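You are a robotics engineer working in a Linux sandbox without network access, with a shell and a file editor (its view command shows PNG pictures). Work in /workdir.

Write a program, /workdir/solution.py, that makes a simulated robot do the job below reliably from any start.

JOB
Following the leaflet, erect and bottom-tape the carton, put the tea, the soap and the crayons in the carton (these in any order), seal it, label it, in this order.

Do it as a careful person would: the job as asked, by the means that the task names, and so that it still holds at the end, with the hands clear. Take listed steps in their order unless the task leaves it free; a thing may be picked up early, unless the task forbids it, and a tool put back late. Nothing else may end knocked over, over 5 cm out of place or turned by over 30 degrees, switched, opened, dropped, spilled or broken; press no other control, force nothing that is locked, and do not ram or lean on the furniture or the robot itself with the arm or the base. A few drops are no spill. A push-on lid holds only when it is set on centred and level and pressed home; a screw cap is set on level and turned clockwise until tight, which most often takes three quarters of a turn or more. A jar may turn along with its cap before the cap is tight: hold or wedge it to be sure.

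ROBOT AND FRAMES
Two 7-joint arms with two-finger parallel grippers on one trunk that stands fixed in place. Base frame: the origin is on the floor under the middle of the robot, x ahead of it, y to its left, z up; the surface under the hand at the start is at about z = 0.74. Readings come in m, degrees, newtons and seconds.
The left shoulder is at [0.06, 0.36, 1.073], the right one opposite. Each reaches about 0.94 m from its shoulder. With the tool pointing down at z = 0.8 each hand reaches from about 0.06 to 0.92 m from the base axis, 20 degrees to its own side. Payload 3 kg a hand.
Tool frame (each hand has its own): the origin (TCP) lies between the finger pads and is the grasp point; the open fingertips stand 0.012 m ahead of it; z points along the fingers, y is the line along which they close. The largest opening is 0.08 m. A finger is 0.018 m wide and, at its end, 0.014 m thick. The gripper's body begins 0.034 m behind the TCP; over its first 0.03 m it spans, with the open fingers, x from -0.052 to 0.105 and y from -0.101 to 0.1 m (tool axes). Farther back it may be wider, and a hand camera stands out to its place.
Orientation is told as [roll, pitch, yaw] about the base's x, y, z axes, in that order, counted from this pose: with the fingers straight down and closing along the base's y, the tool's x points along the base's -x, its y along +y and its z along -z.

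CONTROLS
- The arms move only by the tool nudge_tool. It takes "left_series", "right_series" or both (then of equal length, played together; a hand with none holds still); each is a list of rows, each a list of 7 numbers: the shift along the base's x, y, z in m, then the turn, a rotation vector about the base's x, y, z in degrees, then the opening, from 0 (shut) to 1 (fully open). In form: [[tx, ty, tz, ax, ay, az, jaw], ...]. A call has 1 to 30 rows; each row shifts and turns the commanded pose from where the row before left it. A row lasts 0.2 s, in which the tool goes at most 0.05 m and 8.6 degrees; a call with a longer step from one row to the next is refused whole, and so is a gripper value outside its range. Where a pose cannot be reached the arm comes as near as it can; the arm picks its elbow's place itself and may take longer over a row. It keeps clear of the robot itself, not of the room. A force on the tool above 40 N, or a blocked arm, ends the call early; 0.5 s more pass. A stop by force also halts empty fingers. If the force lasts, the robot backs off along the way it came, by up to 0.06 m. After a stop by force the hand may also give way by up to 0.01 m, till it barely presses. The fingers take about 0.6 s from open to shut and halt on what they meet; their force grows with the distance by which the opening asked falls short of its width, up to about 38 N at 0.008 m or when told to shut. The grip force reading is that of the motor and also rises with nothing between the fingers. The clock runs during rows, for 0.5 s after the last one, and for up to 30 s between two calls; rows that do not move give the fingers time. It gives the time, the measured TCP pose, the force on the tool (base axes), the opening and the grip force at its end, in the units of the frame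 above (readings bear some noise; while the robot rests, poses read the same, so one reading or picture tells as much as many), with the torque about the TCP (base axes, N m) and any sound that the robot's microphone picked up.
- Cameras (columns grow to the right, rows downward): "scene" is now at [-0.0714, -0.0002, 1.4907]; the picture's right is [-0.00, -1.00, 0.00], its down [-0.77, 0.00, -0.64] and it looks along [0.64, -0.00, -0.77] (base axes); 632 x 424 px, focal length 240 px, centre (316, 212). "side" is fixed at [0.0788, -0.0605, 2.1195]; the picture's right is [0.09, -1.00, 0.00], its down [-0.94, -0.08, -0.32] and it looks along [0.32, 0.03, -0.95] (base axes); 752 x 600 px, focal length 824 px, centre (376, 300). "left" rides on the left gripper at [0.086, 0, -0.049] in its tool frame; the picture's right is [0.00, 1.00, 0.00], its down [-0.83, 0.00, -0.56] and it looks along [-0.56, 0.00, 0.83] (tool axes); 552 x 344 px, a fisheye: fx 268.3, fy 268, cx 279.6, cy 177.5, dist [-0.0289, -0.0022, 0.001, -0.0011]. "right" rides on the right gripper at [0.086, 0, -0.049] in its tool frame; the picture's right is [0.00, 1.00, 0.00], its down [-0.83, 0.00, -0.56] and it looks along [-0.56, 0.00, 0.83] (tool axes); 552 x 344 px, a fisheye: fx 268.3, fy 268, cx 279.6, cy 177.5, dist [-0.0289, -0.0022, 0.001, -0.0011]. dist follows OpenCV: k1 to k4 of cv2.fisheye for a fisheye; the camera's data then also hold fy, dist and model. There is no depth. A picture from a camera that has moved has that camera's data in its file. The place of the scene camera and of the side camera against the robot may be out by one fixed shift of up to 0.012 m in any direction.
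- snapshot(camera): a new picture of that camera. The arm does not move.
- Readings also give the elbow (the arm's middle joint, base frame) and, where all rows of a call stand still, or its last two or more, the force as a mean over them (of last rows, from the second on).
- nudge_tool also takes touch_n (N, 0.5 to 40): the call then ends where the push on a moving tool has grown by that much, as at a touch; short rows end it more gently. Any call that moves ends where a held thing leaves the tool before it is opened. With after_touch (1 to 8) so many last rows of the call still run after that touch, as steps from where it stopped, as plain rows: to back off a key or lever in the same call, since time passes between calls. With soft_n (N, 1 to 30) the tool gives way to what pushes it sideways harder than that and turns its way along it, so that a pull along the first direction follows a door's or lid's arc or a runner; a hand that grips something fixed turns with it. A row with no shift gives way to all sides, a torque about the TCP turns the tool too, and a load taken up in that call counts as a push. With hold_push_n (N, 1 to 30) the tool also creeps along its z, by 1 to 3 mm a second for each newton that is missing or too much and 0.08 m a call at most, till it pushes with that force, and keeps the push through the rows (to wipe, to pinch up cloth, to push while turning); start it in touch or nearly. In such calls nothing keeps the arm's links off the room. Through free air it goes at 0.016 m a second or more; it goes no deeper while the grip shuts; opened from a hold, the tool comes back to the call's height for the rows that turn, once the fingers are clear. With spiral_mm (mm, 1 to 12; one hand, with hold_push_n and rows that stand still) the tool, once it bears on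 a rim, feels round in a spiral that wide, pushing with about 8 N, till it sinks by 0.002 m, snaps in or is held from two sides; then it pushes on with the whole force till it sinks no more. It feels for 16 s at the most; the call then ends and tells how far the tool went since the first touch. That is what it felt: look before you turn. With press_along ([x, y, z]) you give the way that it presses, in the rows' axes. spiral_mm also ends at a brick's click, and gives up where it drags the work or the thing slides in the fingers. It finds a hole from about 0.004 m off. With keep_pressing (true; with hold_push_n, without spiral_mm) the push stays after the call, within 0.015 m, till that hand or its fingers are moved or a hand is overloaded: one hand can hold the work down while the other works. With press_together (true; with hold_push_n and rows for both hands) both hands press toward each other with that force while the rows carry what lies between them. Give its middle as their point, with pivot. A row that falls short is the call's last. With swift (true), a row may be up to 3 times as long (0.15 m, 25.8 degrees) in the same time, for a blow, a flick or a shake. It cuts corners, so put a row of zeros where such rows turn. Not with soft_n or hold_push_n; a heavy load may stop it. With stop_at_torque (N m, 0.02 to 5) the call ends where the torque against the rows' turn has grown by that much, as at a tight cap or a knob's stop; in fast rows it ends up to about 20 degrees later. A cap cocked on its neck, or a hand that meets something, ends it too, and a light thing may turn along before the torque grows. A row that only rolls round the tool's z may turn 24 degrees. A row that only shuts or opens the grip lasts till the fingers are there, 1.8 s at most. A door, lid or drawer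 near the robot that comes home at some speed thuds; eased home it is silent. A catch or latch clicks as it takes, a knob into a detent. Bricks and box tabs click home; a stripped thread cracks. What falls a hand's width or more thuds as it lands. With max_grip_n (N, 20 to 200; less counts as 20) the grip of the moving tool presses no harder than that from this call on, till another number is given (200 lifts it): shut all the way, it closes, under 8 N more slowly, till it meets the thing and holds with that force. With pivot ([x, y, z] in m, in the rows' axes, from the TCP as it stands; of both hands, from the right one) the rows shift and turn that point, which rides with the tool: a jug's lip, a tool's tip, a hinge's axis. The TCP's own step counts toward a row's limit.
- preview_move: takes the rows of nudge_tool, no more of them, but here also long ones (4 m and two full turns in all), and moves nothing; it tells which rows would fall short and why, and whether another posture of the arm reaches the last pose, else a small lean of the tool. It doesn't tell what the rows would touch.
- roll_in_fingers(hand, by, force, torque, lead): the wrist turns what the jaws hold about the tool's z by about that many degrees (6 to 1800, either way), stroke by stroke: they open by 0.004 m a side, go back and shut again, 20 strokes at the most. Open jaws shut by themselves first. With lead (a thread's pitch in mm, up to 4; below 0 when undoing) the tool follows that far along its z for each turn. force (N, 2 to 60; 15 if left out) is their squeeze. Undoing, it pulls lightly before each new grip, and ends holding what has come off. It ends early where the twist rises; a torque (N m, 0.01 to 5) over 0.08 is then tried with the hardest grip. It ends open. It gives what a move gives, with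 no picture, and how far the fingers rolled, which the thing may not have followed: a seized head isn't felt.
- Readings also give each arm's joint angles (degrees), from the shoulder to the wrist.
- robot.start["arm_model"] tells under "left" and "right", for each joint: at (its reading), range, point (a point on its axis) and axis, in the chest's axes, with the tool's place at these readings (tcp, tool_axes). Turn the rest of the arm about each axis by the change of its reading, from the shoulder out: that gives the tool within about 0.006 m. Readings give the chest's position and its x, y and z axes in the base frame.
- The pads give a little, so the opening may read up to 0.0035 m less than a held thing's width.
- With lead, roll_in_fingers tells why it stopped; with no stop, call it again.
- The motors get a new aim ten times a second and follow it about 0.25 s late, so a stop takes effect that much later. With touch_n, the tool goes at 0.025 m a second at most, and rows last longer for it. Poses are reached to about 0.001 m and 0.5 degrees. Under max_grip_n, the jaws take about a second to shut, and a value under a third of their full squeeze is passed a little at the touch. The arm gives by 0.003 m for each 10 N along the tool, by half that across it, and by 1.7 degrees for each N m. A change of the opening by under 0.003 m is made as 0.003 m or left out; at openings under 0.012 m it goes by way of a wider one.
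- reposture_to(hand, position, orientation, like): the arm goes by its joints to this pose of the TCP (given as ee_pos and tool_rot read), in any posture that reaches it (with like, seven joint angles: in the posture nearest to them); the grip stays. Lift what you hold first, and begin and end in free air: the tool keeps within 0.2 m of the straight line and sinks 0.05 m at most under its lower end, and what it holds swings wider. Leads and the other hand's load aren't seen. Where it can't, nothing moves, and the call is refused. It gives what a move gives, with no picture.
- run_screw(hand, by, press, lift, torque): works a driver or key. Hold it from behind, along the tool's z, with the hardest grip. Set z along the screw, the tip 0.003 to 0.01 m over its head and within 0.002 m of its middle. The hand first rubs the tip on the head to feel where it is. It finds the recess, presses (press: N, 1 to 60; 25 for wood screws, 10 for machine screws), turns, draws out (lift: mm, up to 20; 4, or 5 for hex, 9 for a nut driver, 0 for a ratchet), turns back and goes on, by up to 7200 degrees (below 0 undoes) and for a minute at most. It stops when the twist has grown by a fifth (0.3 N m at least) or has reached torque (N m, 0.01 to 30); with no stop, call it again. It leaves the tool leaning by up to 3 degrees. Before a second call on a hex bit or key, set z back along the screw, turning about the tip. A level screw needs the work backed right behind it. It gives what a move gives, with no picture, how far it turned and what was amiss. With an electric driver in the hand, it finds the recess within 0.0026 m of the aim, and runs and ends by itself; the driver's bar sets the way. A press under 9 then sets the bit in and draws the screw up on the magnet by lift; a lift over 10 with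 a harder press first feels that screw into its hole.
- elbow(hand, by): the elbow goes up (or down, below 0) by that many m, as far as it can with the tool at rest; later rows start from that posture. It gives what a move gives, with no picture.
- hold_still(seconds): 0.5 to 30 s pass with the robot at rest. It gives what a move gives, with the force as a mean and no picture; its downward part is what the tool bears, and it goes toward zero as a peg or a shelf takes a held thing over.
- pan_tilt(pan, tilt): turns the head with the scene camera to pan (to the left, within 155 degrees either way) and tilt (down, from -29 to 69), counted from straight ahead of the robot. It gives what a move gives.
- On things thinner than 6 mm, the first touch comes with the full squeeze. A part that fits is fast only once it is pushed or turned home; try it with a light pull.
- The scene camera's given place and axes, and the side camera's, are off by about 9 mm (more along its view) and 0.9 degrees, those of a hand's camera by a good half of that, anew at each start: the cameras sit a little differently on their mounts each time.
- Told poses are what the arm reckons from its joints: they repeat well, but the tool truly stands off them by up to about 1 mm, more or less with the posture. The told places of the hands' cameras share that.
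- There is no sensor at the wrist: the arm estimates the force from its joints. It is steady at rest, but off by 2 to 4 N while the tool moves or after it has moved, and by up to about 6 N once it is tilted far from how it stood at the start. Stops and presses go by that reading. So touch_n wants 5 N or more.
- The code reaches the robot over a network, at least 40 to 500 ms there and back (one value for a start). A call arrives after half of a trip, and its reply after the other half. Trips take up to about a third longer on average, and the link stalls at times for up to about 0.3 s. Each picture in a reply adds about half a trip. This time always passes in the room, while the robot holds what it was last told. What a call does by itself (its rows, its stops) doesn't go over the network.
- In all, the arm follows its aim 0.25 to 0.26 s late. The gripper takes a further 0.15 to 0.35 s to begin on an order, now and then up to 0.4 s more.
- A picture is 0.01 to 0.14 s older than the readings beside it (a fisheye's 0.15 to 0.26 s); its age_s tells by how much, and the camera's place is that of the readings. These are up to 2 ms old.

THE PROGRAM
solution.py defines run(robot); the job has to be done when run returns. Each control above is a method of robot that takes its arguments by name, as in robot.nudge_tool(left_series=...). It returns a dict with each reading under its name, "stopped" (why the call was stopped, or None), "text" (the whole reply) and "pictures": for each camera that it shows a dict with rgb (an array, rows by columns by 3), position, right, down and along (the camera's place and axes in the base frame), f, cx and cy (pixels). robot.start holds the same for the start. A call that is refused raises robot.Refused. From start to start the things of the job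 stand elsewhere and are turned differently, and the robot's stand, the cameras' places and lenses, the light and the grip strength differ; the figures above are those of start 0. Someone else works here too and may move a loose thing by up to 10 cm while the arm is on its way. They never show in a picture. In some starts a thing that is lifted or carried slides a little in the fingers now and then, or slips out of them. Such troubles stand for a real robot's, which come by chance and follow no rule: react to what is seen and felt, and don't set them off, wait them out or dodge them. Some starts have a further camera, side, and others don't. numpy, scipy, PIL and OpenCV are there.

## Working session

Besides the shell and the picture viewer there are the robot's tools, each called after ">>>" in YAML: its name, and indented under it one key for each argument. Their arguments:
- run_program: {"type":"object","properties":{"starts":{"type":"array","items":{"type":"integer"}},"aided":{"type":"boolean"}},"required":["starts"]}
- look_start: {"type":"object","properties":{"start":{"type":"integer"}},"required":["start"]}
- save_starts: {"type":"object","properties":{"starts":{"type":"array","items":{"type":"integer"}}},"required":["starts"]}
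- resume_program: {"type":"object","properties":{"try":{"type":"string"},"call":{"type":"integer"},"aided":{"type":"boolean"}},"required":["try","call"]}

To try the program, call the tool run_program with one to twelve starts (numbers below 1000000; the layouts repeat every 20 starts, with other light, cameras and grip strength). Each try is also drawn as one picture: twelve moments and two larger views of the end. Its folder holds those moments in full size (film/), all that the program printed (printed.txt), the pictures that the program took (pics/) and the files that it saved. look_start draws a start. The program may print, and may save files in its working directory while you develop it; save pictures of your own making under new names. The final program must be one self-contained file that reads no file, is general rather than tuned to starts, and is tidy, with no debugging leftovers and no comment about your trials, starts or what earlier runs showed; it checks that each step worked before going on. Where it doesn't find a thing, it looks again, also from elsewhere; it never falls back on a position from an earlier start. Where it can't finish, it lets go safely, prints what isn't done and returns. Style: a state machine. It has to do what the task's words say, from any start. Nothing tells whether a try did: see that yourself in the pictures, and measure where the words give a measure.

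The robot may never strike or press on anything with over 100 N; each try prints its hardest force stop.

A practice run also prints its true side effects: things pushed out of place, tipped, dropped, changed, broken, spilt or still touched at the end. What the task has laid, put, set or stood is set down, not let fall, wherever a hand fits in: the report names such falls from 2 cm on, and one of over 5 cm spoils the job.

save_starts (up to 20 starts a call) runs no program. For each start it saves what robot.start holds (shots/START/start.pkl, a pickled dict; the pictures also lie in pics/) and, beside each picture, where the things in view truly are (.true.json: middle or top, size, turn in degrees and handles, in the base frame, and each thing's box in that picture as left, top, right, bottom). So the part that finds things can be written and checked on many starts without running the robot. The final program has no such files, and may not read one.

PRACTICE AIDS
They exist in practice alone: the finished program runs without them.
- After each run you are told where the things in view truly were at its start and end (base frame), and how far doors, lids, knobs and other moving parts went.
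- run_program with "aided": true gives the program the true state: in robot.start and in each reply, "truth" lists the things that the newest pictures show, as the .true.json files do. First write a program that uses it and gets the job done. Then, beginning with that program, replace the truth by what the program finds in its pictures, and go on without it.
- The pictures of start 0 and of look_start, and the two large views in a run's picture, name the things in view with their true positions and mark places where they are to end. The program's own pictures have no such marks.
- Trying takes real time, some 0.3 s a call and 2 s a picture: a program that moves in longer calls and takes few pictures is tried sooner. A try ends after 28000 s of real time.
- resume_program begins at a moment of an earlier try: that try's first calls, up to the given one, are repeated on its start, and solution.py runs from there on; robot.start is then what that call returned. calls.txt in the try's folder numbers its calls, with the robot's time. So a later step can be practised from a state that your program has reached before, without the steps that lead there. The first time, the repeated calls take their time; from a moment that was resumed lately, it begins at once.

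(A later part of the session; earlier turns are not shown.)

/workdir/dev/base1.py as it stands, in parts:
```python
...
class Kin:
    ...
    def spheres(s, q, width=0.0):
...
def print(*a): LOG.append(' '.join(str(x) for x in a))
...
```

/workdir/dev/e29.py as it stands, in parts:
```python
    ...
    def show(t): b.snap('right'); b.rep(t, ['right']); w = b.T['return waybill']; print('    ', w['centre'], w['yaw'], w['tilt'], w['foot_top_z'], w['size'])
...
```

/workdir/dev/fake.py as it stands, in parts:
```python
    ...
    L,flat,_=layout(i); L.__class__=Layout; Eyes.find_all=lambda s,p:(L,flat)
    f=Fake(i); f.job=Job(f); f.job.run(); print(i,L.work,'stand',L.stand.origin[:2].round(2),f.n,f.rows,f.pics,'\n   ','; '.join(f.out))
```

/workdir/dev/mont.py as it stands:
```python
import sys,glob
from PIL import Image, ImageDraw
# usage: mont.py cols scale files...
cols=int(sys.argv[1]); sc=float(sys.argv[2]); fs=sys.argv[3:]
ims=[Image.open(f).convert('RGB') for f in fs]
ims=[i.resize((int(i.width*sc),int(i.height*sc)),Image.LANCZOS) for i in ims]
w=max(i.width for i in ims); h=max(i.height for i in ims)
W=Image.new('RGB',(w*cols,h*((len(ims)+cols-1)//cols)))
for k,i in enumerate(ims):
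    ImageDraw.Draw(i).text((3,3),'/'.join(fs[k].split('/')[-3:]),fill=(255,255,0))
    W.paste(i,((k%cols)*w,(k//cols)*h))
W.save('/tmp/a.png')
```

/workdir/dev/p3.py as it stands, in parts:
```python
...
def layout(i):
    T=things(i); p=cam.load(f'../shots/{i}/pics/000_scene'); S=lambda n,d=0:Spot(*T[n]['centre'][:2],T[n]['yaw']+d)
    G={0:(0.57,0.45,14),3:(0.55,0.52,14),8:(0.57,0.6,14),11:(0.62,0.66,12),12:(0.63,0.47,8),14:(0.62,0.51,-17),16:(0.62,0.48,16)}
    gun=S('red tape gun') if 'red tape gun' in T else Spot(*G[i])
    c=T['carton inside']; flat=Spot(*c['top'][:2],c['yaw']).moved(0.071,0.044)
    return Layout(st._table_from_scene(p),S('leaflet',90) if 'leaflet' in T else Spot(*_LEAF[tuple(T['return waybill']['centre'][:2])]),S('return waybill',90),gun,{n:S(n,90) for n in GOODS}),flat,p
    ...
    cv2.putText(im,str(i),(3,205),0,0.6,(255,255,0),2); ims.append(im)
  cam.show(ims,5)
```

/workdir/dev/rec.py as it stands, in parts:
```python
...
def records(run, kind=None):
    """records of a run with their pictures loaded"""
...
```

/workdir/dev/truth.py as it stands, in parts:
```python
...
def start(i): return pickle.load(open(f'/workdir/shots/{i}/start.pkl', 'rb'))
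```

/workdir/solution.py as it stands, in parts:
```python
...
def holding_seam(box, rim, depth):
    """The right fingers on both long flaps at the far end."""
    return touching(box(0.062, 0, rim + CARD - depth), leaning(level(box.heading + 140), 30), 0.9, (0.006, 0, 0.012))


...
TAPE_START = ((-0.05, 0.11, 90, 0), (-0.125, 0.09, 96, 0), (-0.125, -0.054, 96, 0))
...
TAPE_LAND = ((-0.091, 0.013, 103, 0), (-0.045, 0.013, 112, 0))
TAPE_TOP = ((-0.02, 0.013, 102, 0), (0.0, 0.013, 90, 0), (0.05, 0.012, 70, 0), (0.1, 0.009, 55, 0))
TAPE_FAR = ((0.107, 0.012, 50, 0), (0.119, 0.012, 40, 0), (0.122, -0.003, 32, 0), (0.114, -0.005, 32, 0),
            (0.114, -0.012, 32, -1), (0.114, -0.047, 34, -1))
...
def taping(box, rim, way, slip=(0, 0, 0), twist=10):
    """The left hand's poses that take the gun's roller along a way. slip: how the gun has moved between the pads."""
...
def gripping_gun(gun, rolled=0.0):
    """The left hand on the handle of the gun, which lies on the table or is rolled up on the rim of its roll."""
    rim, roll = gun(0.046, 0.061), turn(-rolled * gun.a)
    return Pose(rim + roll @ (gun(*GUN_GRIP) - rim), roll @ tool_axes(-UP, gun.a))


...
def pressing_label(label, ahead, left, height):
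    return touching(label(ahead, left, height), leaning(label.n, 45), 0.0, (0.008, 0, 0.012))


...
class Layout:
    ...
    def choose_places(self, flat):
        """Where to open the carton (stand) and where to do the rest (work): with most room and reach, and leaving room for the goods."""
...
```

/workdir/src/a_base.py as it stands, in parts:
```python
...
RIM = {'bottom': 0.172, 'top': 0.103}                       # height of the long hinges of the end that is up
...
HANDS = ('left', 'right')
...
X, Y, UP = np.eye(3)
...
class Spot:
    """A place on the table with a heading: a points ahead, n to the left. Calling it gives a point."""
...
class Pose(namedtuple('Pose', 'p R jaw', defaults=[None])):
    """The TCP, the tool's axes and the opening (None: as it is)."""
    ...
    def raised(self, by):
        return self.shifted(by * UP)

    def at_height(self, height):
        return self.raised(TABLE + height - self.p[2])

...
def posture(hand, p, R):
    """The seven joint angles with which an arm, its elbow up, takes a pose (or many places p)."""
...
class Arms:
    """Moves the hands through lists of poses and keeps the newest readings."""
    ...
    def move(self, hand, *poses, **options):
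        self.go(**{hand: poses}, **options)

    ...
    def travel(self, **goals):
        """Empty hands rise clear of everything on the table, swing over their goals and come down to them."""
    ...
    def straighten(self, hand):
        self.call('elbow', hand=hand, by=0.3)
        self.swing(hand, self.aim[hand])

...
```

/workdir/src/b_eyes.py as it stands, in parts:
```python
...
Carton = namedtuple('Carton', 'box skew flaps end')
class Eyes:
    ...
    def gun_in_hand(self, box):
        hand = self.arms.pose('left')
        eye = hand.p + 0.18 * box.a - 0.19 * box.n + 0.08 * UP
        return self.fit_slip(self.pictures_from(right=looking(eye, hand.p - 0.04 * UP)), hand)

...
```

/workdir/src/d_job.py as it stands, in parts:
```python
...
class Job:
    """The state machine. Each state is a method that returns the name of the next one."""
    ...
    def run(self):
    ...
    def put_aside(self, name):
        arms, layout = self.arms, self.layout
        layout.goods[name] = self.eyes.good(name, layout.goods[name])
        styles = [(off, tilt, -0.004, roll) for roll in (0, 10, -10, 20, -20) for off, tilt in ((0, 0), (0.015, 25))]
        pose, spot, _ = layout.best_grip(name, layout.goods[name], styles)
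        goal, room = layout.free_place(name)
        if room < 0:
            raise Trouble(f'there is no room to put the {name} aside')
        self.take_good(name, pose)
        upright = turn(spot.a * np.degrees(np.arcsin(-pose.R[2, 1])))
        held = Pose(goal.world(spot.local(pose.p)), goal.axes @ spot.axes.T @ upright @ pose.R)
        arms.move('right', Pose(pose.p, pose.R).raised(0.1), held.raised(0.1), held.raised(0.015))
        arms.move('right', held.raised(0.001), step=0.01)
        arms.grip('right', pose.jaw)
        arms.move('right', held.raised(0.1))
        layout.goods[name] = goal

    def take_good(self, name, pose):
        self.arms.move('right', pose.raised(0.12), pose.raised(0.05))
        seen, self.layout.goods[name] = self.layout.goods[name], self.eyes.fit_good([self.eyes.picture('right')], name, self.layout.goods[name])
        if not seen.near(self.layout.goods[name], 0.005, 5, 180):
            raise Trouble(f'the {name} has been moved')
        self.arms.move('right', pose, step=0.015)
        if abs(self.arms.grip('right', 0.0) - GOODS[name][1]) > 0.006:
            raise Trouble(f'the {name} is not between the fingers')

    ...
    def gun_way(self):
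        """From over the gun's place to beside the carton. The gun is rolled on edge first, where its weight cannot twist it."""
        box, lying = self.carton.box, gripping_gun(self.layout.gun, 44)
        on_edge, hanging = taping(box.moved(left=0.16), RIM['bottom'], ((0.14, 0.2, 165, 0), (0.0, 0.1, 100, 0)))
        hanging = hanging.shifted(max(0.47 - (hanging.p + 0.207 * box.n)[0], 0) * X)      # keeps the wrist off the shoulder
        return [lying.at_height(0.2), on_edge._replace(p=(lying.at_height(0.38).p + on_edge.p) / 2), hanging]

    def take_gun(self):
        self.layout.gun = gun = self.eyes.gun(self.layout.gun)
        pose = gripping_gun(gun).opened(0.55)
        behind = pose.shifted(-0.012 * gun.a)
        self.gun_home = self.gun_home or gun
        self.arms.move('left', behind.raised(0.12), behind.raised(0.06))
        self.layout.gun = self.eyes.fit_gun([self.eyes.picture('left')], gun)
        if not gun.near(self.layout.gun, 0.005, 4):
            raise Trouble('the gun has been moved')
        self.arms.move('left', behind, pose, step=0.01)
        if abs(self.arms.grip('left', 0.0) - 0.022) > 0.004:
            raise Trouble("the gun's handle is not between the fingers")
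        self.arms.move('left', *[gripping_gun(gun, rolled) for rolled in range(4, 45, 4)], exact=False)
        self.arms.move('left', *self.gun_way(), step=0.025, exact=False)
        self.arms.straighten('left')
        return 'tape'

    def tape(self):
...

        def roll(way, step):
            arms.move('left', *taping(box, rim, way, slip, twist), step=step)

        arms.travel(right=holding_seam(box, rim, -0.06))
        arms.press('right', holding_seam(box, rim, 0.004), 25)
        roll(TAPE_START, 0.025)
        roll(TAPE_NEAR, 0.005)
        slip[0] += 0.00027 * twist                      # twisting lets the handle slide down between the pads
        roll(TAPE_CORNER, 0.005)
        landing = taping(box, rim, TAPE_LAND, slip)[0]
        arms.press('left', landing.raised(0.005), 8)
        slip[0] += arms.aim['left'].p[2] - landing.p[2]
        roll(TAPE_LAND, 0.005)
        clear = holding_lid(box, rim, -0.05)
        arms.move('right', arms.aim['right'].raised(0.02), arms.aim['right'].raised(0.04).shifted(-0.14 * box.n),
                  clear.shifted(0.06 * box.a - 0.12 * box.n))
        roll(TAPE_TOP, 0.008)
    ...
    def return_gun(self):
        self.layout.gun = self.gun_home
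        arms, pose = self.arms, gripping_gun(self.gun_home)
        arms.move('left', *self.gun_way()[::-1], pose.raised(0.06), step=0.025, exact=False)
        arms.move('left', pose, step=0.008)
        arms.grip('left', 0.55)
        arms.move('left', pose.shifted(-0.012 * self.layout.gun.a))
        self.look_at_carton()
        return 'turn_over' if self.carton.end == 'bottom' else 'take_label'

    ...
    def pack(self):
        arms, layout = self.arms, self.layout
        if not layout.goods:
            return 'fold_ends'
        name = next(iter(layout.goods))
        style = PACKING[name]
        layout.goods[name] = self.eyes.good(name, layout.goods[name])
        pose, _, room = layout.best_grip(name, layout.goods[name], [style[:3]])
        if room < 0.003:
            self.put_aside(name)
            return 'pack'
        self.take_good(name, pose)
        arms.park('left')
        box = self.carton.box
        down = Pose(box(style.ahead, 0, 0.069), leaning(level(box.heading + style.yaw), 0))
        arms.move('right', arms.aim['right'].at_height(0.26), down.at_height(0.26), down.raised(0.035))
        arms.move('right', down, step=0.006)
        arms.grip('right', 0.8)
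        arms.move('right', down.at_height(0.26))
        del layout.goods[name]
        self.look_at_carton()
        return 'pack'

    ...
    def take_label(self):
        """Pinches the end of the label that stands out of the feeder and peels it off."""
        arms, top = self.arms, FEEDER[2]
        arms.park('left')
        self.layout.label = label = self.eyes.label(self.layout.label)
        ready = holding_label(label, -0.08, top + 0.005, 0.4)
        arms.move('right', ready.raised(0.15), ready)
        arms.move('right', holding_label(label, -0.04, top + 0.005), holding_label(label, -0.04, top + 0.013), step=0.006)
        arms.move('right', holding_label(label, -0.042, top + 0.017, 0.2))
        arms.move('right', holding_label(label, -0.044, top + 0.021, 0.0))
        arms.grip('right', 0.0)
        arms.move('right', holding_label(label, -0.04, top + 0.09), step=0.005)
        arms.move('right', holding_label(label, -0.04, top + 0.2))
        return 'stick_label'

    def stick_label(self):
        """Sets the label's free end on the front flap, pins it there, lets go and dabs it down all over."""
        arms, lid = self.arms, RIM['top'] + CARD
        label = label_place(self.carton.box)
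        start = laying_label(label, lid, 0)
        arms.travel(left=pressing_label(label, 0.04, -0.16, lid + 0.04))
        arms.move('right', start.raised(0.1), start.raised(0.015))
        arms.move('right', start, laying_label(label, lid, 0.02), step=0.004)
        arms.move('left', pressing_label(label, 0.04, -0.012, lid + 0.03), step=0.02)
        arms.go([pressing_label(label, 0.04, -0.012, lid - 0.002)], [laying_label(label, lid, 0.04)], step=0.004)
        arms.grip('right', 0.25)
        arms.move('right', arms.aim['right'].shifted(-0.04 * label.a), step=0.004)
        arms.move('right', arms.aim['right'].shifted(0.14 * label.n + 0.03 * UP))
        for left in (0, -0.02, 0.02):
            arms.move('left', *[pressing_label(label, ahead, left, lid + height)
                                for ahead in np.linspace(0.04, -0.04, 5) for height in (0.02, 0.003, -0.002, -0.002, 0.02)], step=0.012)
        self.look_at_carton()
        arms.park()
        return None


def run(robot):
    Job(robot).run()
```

View /workdir/start0/pics/000_side.png

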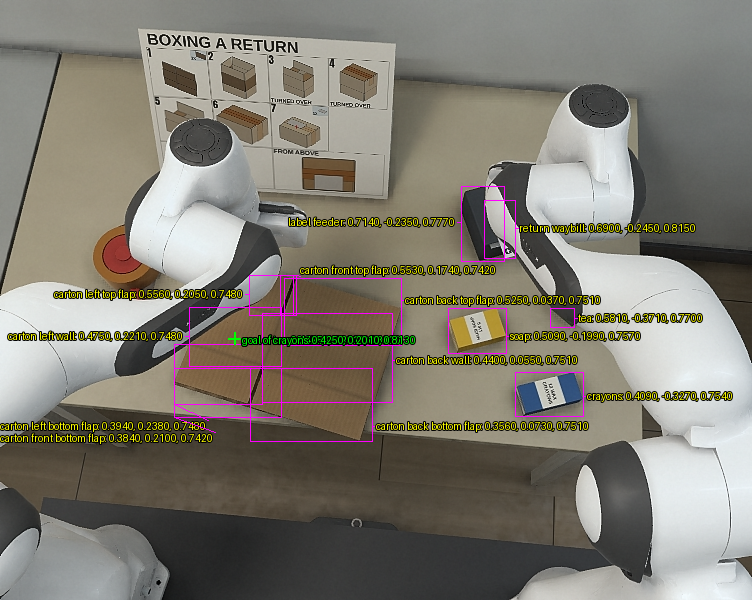

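```bash
cd /workdir/dev; python3 - <<'E'
import re
s=open('fake.py').read()
s=s.replace("f.job.run(); print(i,L.work,'stand',L.stand.origin[:2].round(2),f.n,f.rows,f.pics,'\\n   ','; '.join(f.out))","""f.job.run(); seen=Counter(); out=[]
    only=os.environ.get('ONLY','')
    for o in f.out:
        k=o.split('/')[0]; seen[k]+=1
        if (seen[k]<=int(os.environ.get('MAX',2)) or '\\n' in o) and (not only or k in only): out.append(o)
    print(i,L.work,'stand',L.stand.origin[:2].round(2),f.n,f.rows,f.pics,'\\n   ','; '.join(out))""")
open('fake.py','w').write(s)
E
cat > g1.py <<'E'
from p3 import *; import kin as K
np.set_printoptions(linewidth=200,suppress=True)
for i in (5,14,11):
    L,flat,_=layout(i); L.choose_places(flat); J=Job.__new__(Job); J.layout=L; J.carton=Carton(L.work,90,0,'bottom'); A=Arms.__new__(Arms)
    print(i,L.work,L.gun)
    W=[gripping_gun(L.gun),gripping_gun(L.gun,22),gripping_gun(L.gun,44)]+J.gun_way()+taping(L.work,RIM['bottom'],TAPE_START+TAPE_TOP[3:]+TAPE_FAR[-1:])
    for w in W: print(w.p.round(2),posture('left',w.p,w.R).round())
E
python3 g1.py
```

```text
5 (0.530, 0.050) heading 0.0 (0.584, 0.454) heading 10.0
[0.56 0.43 0.77] [  -8.   28.    0.  134.   -0.   18. -178.]
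[0.56 0.45 0.8 ] [ -13.   25.    0.  131.   43.   33. -221.]
[0.55 0.47 0.81] [-24.  28.   0. 124.  54.  56. 123.]
[0.55 0.47 0.94] [-26.  12.   0. 127.  47.  66. 134.]
[0.53 0.34 1.12] [ -25.    5.    0.  128.   72.  108. -210.]
[0.47 0.21 1.17] [  -9.  -16.   -0.  144.   84.   97. -139.]
[0.44 0.05 1.19] [  18.  -20.   -0.  146.  101.   75. -127.]
[0.35 0.05 1.17] [  25.  -35.   -0.  161.  105.   70. -135.]
[0.35 0.05 1.02] [  22.  -12.   -0.  163.  110.   80. -160.]
[0.7  0.05 1.08] [ 10.  29.   0. 100.  96.  82. -94.]
[0.76 0.05 0.99] [  9.  48.   0.  80.  96.  83. -63.]
14 (0.470, 0.030) heading -15.0 (0.620, 0.510) heading -17.0
[0.59 0.5  0.77] [ -15.   32.    0.  125.    0.   23. -212.]
[0.6  0.52 0.8 ] [-20.  34.   0. 113.  23.  49. 125.]
[0.6  0.54 0.81] [-28.  44.   0.  94.  30.  78. 119.]
[0.6  0.54 0.94] [-29.  32.   0.  95.  29.  89. 124.]
[0.54 0.37 1.12] [ -25.   17.    0.  111.   63.  121. -210.]
[0.45 0.2  1.17] [  -9.  -10.   -0.  138.   75.  109. -140.]
[0.39 0.05 1.19] [  16.  -21.   -0.  147.   91.   89. -126.]
[0.3  0.08 1.17] [  16.  -38.   -0.  164.   91.   89. -132.]
[0.3  0.08 1.02] [  16.  -13.   -0.  165.   91.   89. -158.]
[ 0.63 -0.01  1.08] [ 16.  29.   0.  99.  90.  90. -93.]
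[ 0.69 -0.03  0.99] [ 16.  49.   0.  79.  90.  90. -62.]
11 (0.460, 0.240) heading -10.0 (0.620, 0.660) heading 12.0
[0.6  0.64 0.77] [ -27.   38.    0.  113.   -0.   29. -195.]
[0.59 0.66 0.8 ] [ -33.   38.    0.  105.   28.   48. -222.]
[0.59 0.68 0.81] [-41.  46.   0.  91.  39.  73. 129.]
[0.59 0.68 0.94] [ -42.   34.    0.   92.   37.   82. -225.]
[0.52 0.54 1.12] [ -42.   28.    0.   94.   56.  132. -210.]
[0.43 0.41 1.17] [ -37.   -1.   -0.  126.   58.  127. -146.]
[0.37 0.26 1.19] [ -21.  -25.   -0.  150.   71.  115. -129.]
[0.28 0.27 1.17] [ -33.  -38.   -0.  162.   63.  124. -139.]
[0.28 0.27 1.02] [ -28.  -15.   -0.  166.   55.  107. -163.]
[0.62 0.21 1.08] [ -7.  23.   0. 109.  79. 103. -98.]
[0.69 0.2  0.99] [ -5.  41.   0.  92.  79. 101. -69.]
```

```bash
cd /workdir/dev; python3 - <<'E'
import glob,json,numpy as np
from PIL import Image
out=[]
for f in glob.glob('/workdir/runs/*/pics/*_left.png'):
    im=np.array(Image.open(f).convert('RGB')).astype(int)[::4,::4]
    red=((im[...,0]>1.8*im[...,1])&(im[...,0]>1.8*im[...,2])&(im[...,0]>25)).mean()
    if red>0.08: out.append((f,round(red,2)))
print(len(out),sorted(out)[:10])
E
python3 - <<'E'
import sys; sys.path.insert(0,'/workdir/dev')
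from rec import *; import cam
R=records('064*','slip'); print(len(R)); cam.show([r['pics'][0]['rgb'] for r in R[:4]],2)
E
```

```text
69 [('/workdir/runs/013_start10/pics/005_left.png', np.float64(0.28)), ('/workdir/runs/013_start10/pics/008_left.png', np.float64(0.28)), ('/workdir/runs/051_start3/pics/157_left.png', np.float64(0.26)), ('/workdir/runs/051_start3/pics/160_left.png', np.float64(0.3)), ('/workdir/runs/051_start3/pics/171_left.png', np.float64(0.22)), ('/workdir/runs/051_start3/pics/173_left.png', np.float64(0.2)), ('/workdir/runs/051_start3/pics/178_left.png', np.float64(0.23)), ('/workdir/runs/051_start3/pics/189_left.png', np.float64(0.23)), ('/workdir/runs/051_start3/pics/192_left.png', np.float64(0.13)), ('/workdir/runs/051_start3/pics/194_left.png', np.float64(0.11))]
13
```

View /tmp/a.png

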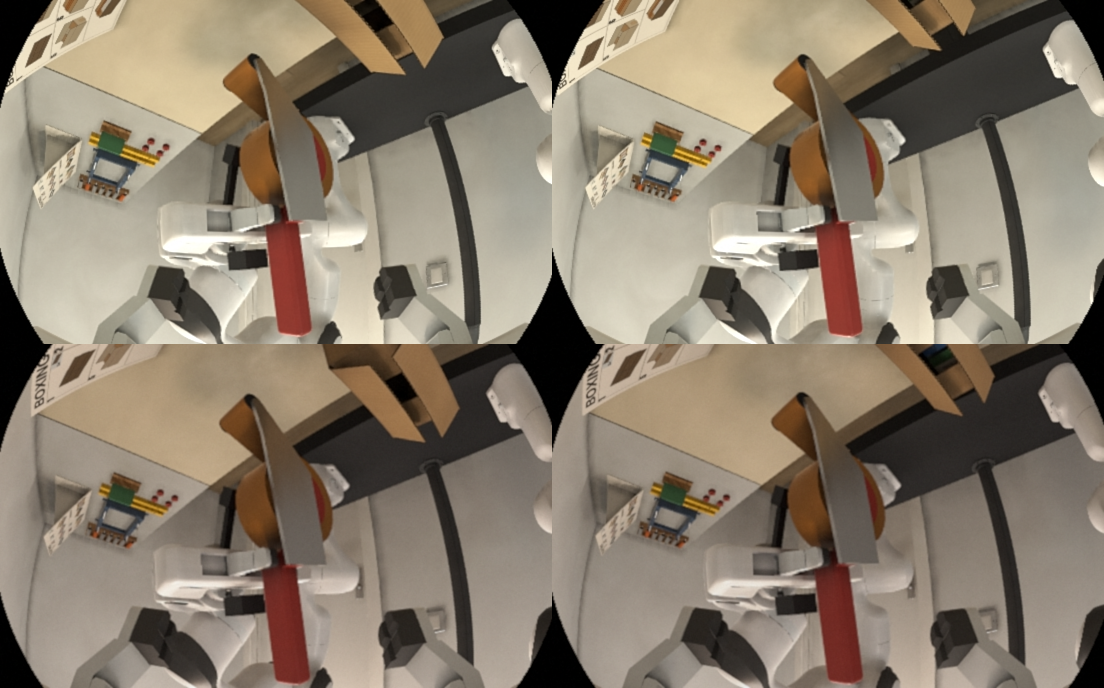

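```bash
cd /workdir; python3 dev/mont.py 2 1 runs/013_start10/pics/005_left.png runs/051_start3/pics/157_left.png runs/051_start3/pics/171_left.png runs/051_start3/pics/192_left.png
```

```text
(no output)
```

View /tmp/a.png

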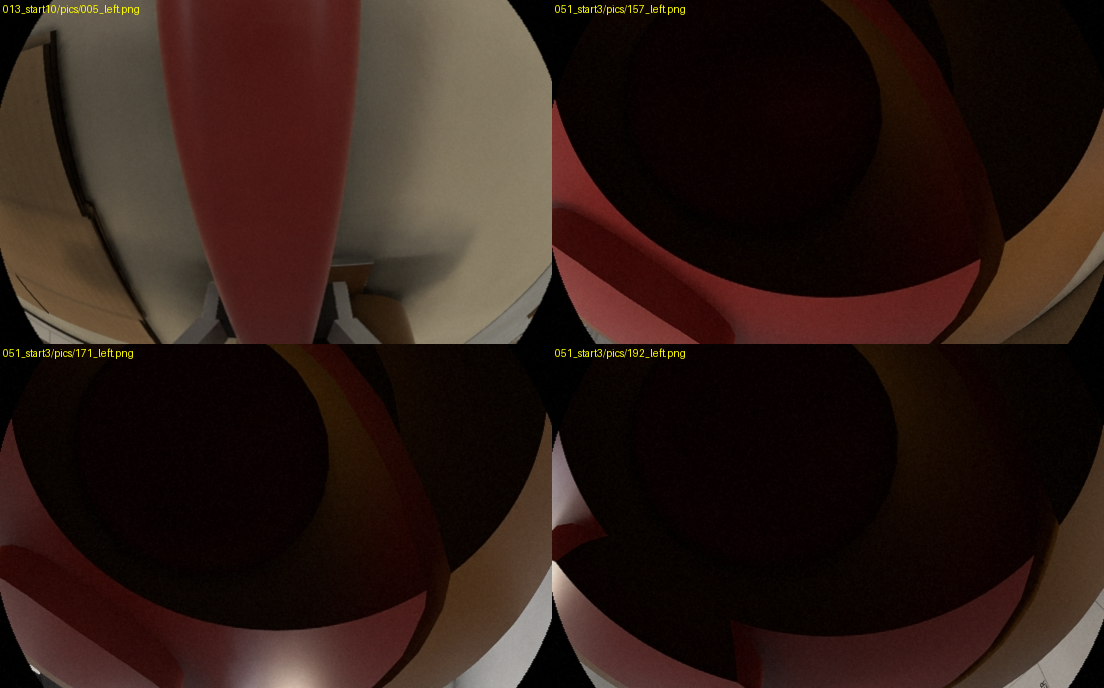

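```bash
cd /workdir; python3 - <<'E'
def sub(f,*pairs):
    s=open(f).read()
    for a,b in zip(pairs[::2],pairs[1::2]):
        assert s.count(a)==1,(f,a,s.count(a)); s=s.replace(a,b)
    open(f,'w').write(s)
sub('src/d_job.py',
"""((0.14, 0.2, 165, 0), (0.0, 0.1, 100, 0)))""","""((0.12, 0.18, 150, 0), (0.0, 0.1, 100, 0)))""",
"""        self.arms.move('left', *self.gun_way(), step=0.025, exact=False)
        self.arms.straighten('left')
""","""        lifted, *aloft = self.gun_way()
        self.arms.move('left', lifted, step=0.025, exact=False)
        for pose in aloft:
            self.arms.move('left', pose, step=0.025, exact=False)
            self.arms.straighten('left')
""",
"""        arms.move('left', *self.gun_way()[::-1], pose.raised(0.06), step=0.025, exact=False)
""","""        lifted, on_edge, hanging = self.gun_way()
        arms.straighten('left')
        arms.move('left', hanging, on_edge, step=0.025, exact=False)
        arms.straighten('left')
        arms.move('left', lifted, pose.raised(0.06), step=0.025, exact=False)
""",
"""        arms.move('right', Pose(pose.p, pose.R).raised(0.1), held.raised(0.1), held.raised(0.015))
""","""        arms.travel(right=held.raised(0.015))
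""",
"""        self.arms.move('right', pose.raised(0.12), pose.raised(0.05))
""","""        self.arms.travel(right=pose.raised(0.05))
""",
"""        arms.move('right', arms.aim['right'].at_height(0.26), down.at_height(0.26), down.raised(0.035))
""","""        arms.travel(right=down.raised(0.035))
""",
"""        self.arms.move('left', behind.raised(0.12), behind.raised(0.06))
""","""        self.arms.travel(left=behind.raised(0.06))
""",
"""        arms.move('right', ready.raised(0.15), ready)
""","""        arms.travel(right=ready)
""",
"""        arms.travel(left=pressing_label(label, 0.04, -0.16, lid + 0.04))
        arms.move('right', start.raised(0.1), start.raised(0.015))
""","""        arms.travel(left=pressing_label(label, 0.04, -0.16, lid + 0.04), right=start.raised(0.015))
""",
"""        slip[0] += 0.00027 * twist                      # twisting lets the handle slide down between the pads
""","")
sub('src/b_eyes.py',"hand.p + 0.18 * box.a - 0.19 * box.n + 0.08 * UP","hand.p - 0.16 * box.a - 0.2 * box.n + 0.03 * UP")
open('/workdir/dev/ed.py','w').write('''def sub(f,*pairs):
    f='/workdir/'+f; s=open(f).read()
    for a,b in zip(pairs[::2],pairs[1::2]):
        assert s.count(a)==1,(f,a,s.count(a)); s=s.replace(a,b)
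    open(f,'w').write(s)
''')
E
cd dev; (python3 fake.py 0 1 2 3 4 5 6 7 8 9 > /tmp/f1 2>&1 &  python3 fake.py 10 11 12 13 14 15 16 17 18 19 > /tmp/f2 2>&1; wait); cat /tmp/f1 /tmp/f2 | cut -c1-700
```

```text
0 (0.490, -0.030) heading 0.0 stand [ 0.48 -0.02] 266 3191 67 
    fold_sides/+8 gap9; take_gun/+12 l7; take_gun/+17 wide36; tape/+11 gap-10; return_gun/+7 l7 jump60; spread/+9 gap4; fold_sides/+8 gap10; tape/+11 gap-14; return_gun/+7 l7 jump60; take_label/+7 ob1:5; stick_label/+5 REFUSEDr(e0 g145 s76); stick_label/+5 REFUSEDr(e0 g145 s76)
1 (0.410, 0.270) heading -10.0 stand [0.43 0.14] 260 3052 65 
    fold_sides/+8 gap9; tape/pictures_from+3 REFUSEDr(e0 g-3 s0); tape/pictures_from+3 REFUSEDr(e0 g-3 s0); return_gun/+7 gap8 l7 jump44; return_gun/pictures_from+3 gap-19; pack/+15 r4; fold_ends/pictures_from+3 REFUSEDl(e0 g3 s0); fold_sides/+8 gap10; take_label/+7 ob1:5; stick_label/+5 REFUSEDr(e33 g150 s91); stick_label/+5 REFUSEDr(e33 g150 s91)
2 (0.460, 0.230) heading -10.0 stand [0.47 0.19] 277 3194 69 
    fold_sides/+8 gap9; take_gun/+12 l7; tape/+24 ob0:-12; tape/+24 ob0:-17; return_gun/+7 l7; fold_ends/pictures_from+3 REFUSEDl(e0 g5 s0); fold_sides/+8 gap10; take_gun/+12 l7; return_gun/+7 l7; take_label/+7 ob1:5; stick_label/+5 REFUSEDr(e30 g148 s84); stick_label/+5 REFUSEDr(e30 g148 s84)
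3 (0.490, 0.110) heading -15.0 stand [0.49 0.11] 277 3234 69 
    fold_sides/+8 gap9; take_gun/+12 l7; return_gun/+7 l7; fold_sides/+8 gap10; take_gun/+12 l7; tape/+24 ob0:7; take_label/+7 ob1:5; stick_label/+5 REFUSEDr(e0 g145 s77); stick_label/+5 REFUSEDr(e0 g145 s77)
4 (0.510, 0.140) heading -10.0 stand [0.5  0.15] 289 3332 71 
    fold_sides/+8 gap9; pack/take_good+1 REFUSEDr(e5 g372 s11); pack/take_good+1 REFUSEDr(e5 g372 s11); fold_sides/+8 gap10; tape/+24 ob0:-6; tape/+24 ob0:-11; take_label/+7 ob1:5; stick_label/+5 REFUSEDr(e1 g145 s108); stick_label/+5 REFUSEDr(e1 g145 s108)
5 (0.530, 0.050) heading 0.0 stand [0.53 0.06] 266 3138 67 
    fold_sides/+10 gap12; fold_sides/+8 gap9; return_gun/+7 l7 jump44; spread/+9 gap6; pack/take_good+5 r6; pack/take_good+6 r6; tape/+11 gap4; tape/+24 ob0:-9; return_gun/+7 l7 jump48; take_label/+7 ob1:5; stick_label/+5 REFUSEDr(e0 g145 s73); stick_label/+5 REFUSEDr(e0 g145 s73)
6 (0.450, 0.160) heading -15.0 stand [0.45 0.16] 255 3081 65 
    fold_sides/+8 gap9; tape/+24 ob0:5; return_gun/+7 l7 jump38; return_gun/pictures_from+3 jump42; fold_sides/+8 gap10; tape/+24 ob0:-21; take_label/+7 ob1:5; stick_label/+5 REFUSEDr(e3 g145 s100); stick_label/+5 REFUSEDr(e3 g145 s100)
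7 (0.450, -0.060) heading 0.0 stand [ 0.47 -0.05] 286 3262 69 
    fold_sides/+8 gap9; take_gun/+17 REFUSEDl(e0 g404 s77); take_gun/+17 REFUSEDl(e0 g267 s133); tape/+11 gap-15 l3; tape/+24 ob0:5; return_gun/+7 l7 jump63; return_gun/pictures_from+3 REFUSEDl(e0 g112 s131); turn_over/+7 REFUSEDl(e0 g146 s208); turn_over/+7 REFUSEDl(e0 g189 s208); spread/+9 REFUSEDl(e0 g128 s213); spread/+9 REFUSEDl(e0 g34 s213); pack/take_good+1 r4 jump57; pack/take_good+5 r6; fold_sides/+8 gap10; take_label/+3 REFUSEDl(e0 g142 s165); take_label/+3 REFUSEDl(e0 g142 s165); stick_label/+5 REFUSEDl(e0 g324 s81); stick_label/+5 REFUSEDr(e0 g418 s65)
8 (0.470, 0.220) heading -10.0 stand [0.47 0.23] 277 3221 69 
    fold_sides/+8 gap9; tape/+24 ob0:-2; tape/+24 ob0:-7; return_gun/+7 l7; fold_ends/pictures_from+3 REFUSEDl(e0 g6 s0); fold_sides/+8 gap10; return_gun/+7 l7; take_label/+7 ob1:5; stick_label/+5 REFUSEDr(e27 g147 s97); stick_label/+5 REFUSEDr(e27 g147 s97)
9 (0.470, 0.150) heading -15.0 stand [0.47 0.15] 257 3088 65 
    fold_sides/+8 gap9; return_gun/+7 l7; pack/take_good+1 jump37; pack/+15 REFUSEDr(e0 g178 s196); fold_sides/+8 gap10; tape/+24 ob0:-10; tape/+24 ob0:-15; return_gun/+7 l7; take_label/+7 ob1:5; stick_label/+5 REFUSEDr(e2 g145 s111); stick_label/+5 REFUSEDr(e2 g145 s111)
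10 (0.540, 0.040) heading 5.0 stand [0.55 0.04] 277 3235 69 
    fold_sides/+10 gap12; fold_sides/+8 gap9; take_gun/+12 l7; tape/+11 gap1; return_gun/+7 l7; spread/+9 gap4; pack/take_good+1 jump58; pack/+15 jump52; take_gun/+12 l7; tape/+11 gap-8; return_gun/+7 l7; take_label/+7 ob1:5; stick_label/+5 REFUSEDr(e0 g145 s76); stick_label/+5 REFUSEDr(e0 g145 s76)
11 (0.460, 0.240) heading -10.0 stand [0.47 0.2 ] 288 3295 72 
    fold_sides/+8 gap9; take_gun/+12 l7; tape/+24 ob0:-18; tape/+24 ob0:-23; return_gun/+7 l7; pack/take_good+1 r7 jump73; pack/take_good+5 r7; fold_ends/pictures_from+3 REFUSEDl(e0 g3 s0); fold_sides/+8 gap10; take_gun/+12 l7; return_gun/+7 l7; take_label/+7 ob1:5; stick_label/+5 REFUSEDr(e34 g149 s106); stick_label/+5 REFUSEDr(e34 g149 s106)
12 (0.540, 0.040) heading 5.0 stand [0.55 0.04] 288 3299 72 
    fold_sides/+10 gap12; fold_sides/+8 gap9; take_gun/+12 l7; tape/+11 gap1; return_gun/+7 l7; spread/+9 gap4; take_gun/+12 l7; tape/+11 gap-8; return_gun/+7 l7; take_label/+7 ob1:5; stick_label/+5 REFUSEDr(e0 g145 s76); stick_label/+5 REFUSEDr(e0 g145 s76)
13 (0.510, 0.140) heading -10.0 stand [0.52 0.16] 280 3286 69 
    fold_sides/+8 gap9; take_gun/+12 l7; return_gun/+7 l7; pack/pictures_from+3 REFUSEDr(e25 g159 s0); pack/pictures_from+3 REFUSEDr(e25 g159 s0); fold_sides/+8 gap10; take_gun/+12 l7; tape/+24 ob0:-11; tape/+24 ob0:-16; return_gun/+7 l7; take_label/+7 ob1:5; stick_label/+5 REFUSEDr(e1 g145 s115); stick_label/+5 REFUSEDr(e1 g145 s115)
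14 (0.470, 0.030) heading -15.0 stand [0.47 0.03] 294 3316 71 
    make_room/take_good+1 jump50; make_room/take_good+5 r6; fold_sides/+8 gap9; take_gun/+12 l7; take_gun/+17 wide113; return_gun/pictures_from+3 REFUSEDl(e0 g97 s59); return_gun/pictures_from+3 REFUSEDl(e0 g167 s59); turn_over/+7 REFUSEDl(e0 g167 s146); turn_over/+7 REFUSEDl(e0 g145 s146); fold_sides/+8 gap10; tape/+24 ob0:-10; tape/+24 ob0:-15; take_label/+3 REFUSEDl(e0 g167 s135); take_label/+3 REFUSEDl(e0 g167 s135); stick_label/+5 REFUSEDl(e0 g222 s60); stick_label/+5 REFUSEDr(e0 g356 s77)
15 (0.450, -0.010) heading -15.0 stand [0.45 0.08] 277 3225 69 
    fold_sides/+8 gap9; return_gun/+7 l7 jump64; pack/take_good+1 r7; pack/take_good+5 r7; fold_sides/+8 gap10; return_gun/+7 l7 jump69; take_label/+7 ob1:5; stick_label/+5 REFUSEDr(e0 g145 s74); stick_label/+5 REFUSEDr(e0 g145 s74)
16 (0.530, 0.040) heading 5.0 stand [0.53 0.05] 287 3335 71 
    fold_sides/+10 gap12; fold_sides/+8 gap9; take_gun/+12 l7; tape/+11 gap0; tape/+24 ob0:5; return_gun/+7 l7; spread/+9 gap4; take_gun/+12 l7; return_gun/+7 l7; take_label/+7 ob1:5; stick_label/+5 REFUSEDr(e0 g145 s60); stick_label/+5 REFUSEDr(e0 g145 s60)
17 (0.380, 0.300) heading -10.0 stand [0.38 0.25] 270 3123 67 
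    lay_out/pictures_from+3 l4; lay_out/pictures_from+3 l4; place_tube/+7 l4; place_tube/+8 l4; fold_sides/+8 gap9; tape/pictures_from+3 REFUSEDr(e0 g-18 s0); tape/pictures_from+3 REFUSEDr(e0 g-18 s0); return_gun/pictures_from+3 l7; turn_over/+11 ob2:4; pack/pictures_from+3 REFUSEDl(e0 g-3 s0); pack/take_good+1 r4; fold_ends/+9 gap2; fold_ends/+10 gap-5; fold_sides/+8 gap10; return_gun/pictures_from+3 l7; take_label/+7 ob1:5; stick_label/+5 REFUSEDr(e35 g151 s74); stick_label/+5 REFUSEDr(e35 g151 s74)
18 (0.440, -0.060) heading 0.0 stand [ 0.47 -0.  ] 286 3259 69 
    fold_sides/+8 gap9; take_gun/+17 REFUSEDl(e0 g410 s82); take_gun/+17 REFUSEDl(e0 g270 s133); tape/+11 gap-15; tape/+24 ob0:-9; return_gun/+7 l7 jump36; return_gun/pictures_from+3 REFUSEDl(e0 g112 s148); turn_over/+7 REFUSEDl(e0 g146 s215); turn_over/+7 REFUSEDl(e0 g188 s215); spread/+9 REFUSEDl(e0 g129 s222); spread/+9 REFUSEDl(e0 g34 s222); fold_sides/+8 gap10; take_label/+3 REFUSEDl(e0 g144 s171); take_label/+3 REFUSEDl(e0 g144 s171); stick_label/+5 REFUSEDl(e0 g284 s84); stick_label/+5 REFUSEDr(e0 g412 s71)
19 (0.410, 0.280) heading -10.0 stand [0.42 0.23] 277 3144 67 
    fold_sides/+8 gap9; take_gun/+5 l7 jump39; take_gun/+12 l7; tape/pictures_from+3 REFUSEDr(e0 g-8 s0); tape/pictures_from+3 REFUSEDr(e0 g-8 s0); return_gun/+7 l7; return_gun/pictures_from+3 REFUSEDl(e0 g60 s163); turn_over/+7 REFUSEDl(e0 g137 s154); turn_over/+7 REFUSEDl(e0 g129 s154); pack/pictures_from+3 REFUSEDl(e0 g3 s0); fold_ends/pictures_from+3 REFUSEDl(e0 g1 s0); fold_sides/+8 gap10; take_label/+3 REFUSEDl(e0 g112 s170); take_label/+3 REFUSEDl(e0 g112 s170); stick_label/+5 REFUSEDl(e0 g263 s52); stick_label/+5 REFUSEDr(e35 g120 s85)
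```

```bash
cd /workdir/dev; cat > g2.py <<'E'
from p3 import *; import kin as K
np.set_printoptions(linewidth=200,suppress=True)
s=start(0); k={h:K.Kin(s,h) for h in HANDS}
def can(h,P): return k[h].ik(np.clip(posture(h,P.p,P.R),*k[h].lim.T),P.p,P.R,80)
G=np.array([(0.095,0,0,0.02),(0.05,0,0,0.02),(-0.06,0.045,0,0.035),(-0.1,0.045,0,0.035),(-0.081,0,0,0.035),(-0.16,-0.025,0,0.027)])
for box in (Spot(0.49,-0.03,0),Spot(0.54,0.04,5)):
  for rim in RIM.values():
    r=holding_seam(box,rim,0); qr,e=can('right',r); SR=k['right'].spheres(qr,0.072); print(box,rim,qr.round())
    for P in taping(box,rim,TAPE_START+TAPE_LAND):
        q,e=can('left',P); SL=np.vstack([k['left'].spheres(q,0.02),np.c_[P.p+G[:,:3]@P.R.T,G[:,3]]])
        D=np.linalg.norm(SL[:,None,:3]-SR[None,:,:3],axis=2)-SL[:,None,3]-SR[None,:,3]; i,j=np.unravel_index(D.argmin(),D.shape); print('  ',round(D.min()*1000),i,j,len(SL),SL[i].round(2),SR[j].round(2))
E
python3 g2.py; ls /workdir/runs/064_start20/film | tr '\n' ' '; cd ..; python3 dev/mont.py 2 0.8 $(ls runs/064_start20/film/* | tail -2)
```

```text
(0.490, -0.030) heading 0.0 0.172 [  26.   24.    0.  107.   30.   65. -131.]
   -10 46 32 50 [ 0.45 -0.03  1.25  0.04] [ 0.46 -0.09  1.24  0.04]
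   55 47 33 50 [ 0.34 -0.03  1.27  0.04] [ 0.43 -0.14  1.27  0.05]
   103 47 32 50 [ 0.34 -0.03  1.13  0.04] [ 0.46 -0.09  1.24  0.04]
   69 47 32 50 [ 0.35 -0.03  1.19  0.04] [ 0.46 -0.09  1.24  0.04]
   69 47 32 50 [ 0.35 -0.03  1.18  0.04] [ 0.46 -0.09  1.24  0.04]
(0.490, -0.030) heading 0.0 0.103 [  27.   31.    0.  107.   32.   59. -134.]
   -15 46 32 50 [ 0.45 -0.03  1.18  0.04] [ 0.48 -0.08  1.18  0.04]
   58 47 33 50 [ 0.34 -0.03  1.2   0.04] [ 0.44 -0.13  1.22  0.05]
   116 47 31 50 [ 0.34 -0.03  1.06  0.04] [ 0.51 -0.05  1.14  0.04]
   80 47 32 50 [ 0.35 -0.03  1.12  0.04] [ 0.48 -0.08  1.18  0.04]
   81 47 32 50 [ 0.35 -0.03  1.11  0.04] [ 0.48 -0.08  1.18  0.04]
(0.540, 0.040) heading 5.0 0.172 [  30.   39.    0.   83.   28.   74. -127.]
   0 46 32 50 [0.5  0.04 1.25 0.04] [ 0.51 -0.03  1.23  0.04]
   47 46 32 50 [0.4  0.03 1.23 0.04] [ 0.51 -0.03  1.23  0.04]
   86 47 32 50 [0.4  0.03 1.13 0.04] [ 0.51 -0.03  1.23  0.04]
   55 47 32 50 [0.4  0.03 1.19 0.04] [ 0.51 -0.03  1.23  0.04]
   55 47 32 50 [0.4  0.03 1.18 0.04] [ 0.51 -0.03  1.23  0.04]
(0.540, 0.040) heading 5.0 0.103 [  30.   45.    0.   83.   29.   68. -130.]
   -10 46 32 50 [0.5  0.04 1.18 0.04] [ 0.51 -0.03  1.17  0.04]
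   52 46 32 50 [0.4  0.03 1.16 0.04] [ 0.51 -0.03  1.17  0.04]
   97 47 32 50 [0.4  0.03 1.06 0.04] [ 0.51 -0.03  1.17  0.04]
   63 47 32 50 [0.4  0.03 1.12 0.04] [ 0.51 -0.03  1.17  0.04]
   63 47 32 50 [0.4  0.03 1.11 0.04] [ 0.51 -0.03  1.17  0.04]
00_0s.png 01_35s.png 02_67s.png 03_93s.png 04_125s.png 05_165s.png 06_220s.png 07_290s.png 08_364s.png 09_456s.png 10_598s.png 11_708s.png 
```

View /tmp/a.png

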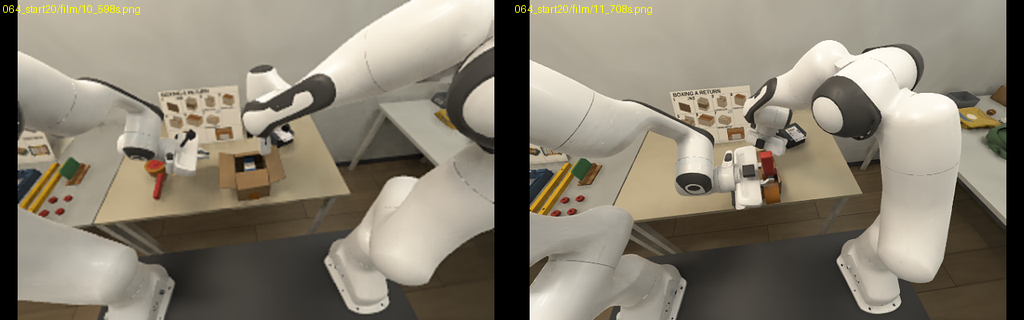

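```bash
cd /workdir/dev; sed -i 's/cam.show(ims,5)/cam.show(ims,4)/' p3.py; LW=0 python3 p3.py 1 2 6 8 11 17 19 16
```

```text
1 (0.390, -0.090) heading -5.0 stand [0.43 0.05] ['t', 's'] [34, 34] [] [47, 88, 102] 0.35 6.3s
2 (0.460, 0.230) heading -10.0 stand [0.47 0.19] ['t', 's'] [31, 33] [] [33, 82, 48] 1.35 6.5s
6 (0.370, -0.100) heading -5.0 stand [0.39 0.15] ['t', 's', 'c'] [30, 31, 31] [] [22, 107, 51] 1.56 8.7s
8 (0.470, 0.220) heading -10.0 stand [0.47 0.23] ['s', 'c'] [31, 32] [] [58, 73, 29] 1.05 6.8s
11 (0.450, -0.090) heading 0.0 stand [0.47 0.2 ] ['t', 's', 'c'] [30, 18, 13] [] [35, 40, 10] 0.66 8.3s
17 (0.360, -0.060) heading 0.0 stand [0.4  0.08] ['t', 's', 'c'] [34, 31, 32] [] [29, 37, 29] 1.79 9.3s
19 (0.410, 0.280) heading -10.0 stand [0.42 0.23] ['t'] [31] [] [40, 64, 12] 2.63 6.3s
16 (0.530, 0.040) heading 5.0 stand [0.53 0.05] ['t', 's', 'c'] [33, 34, 33] [] [44, 17, 90] 0.22 7.0s
```

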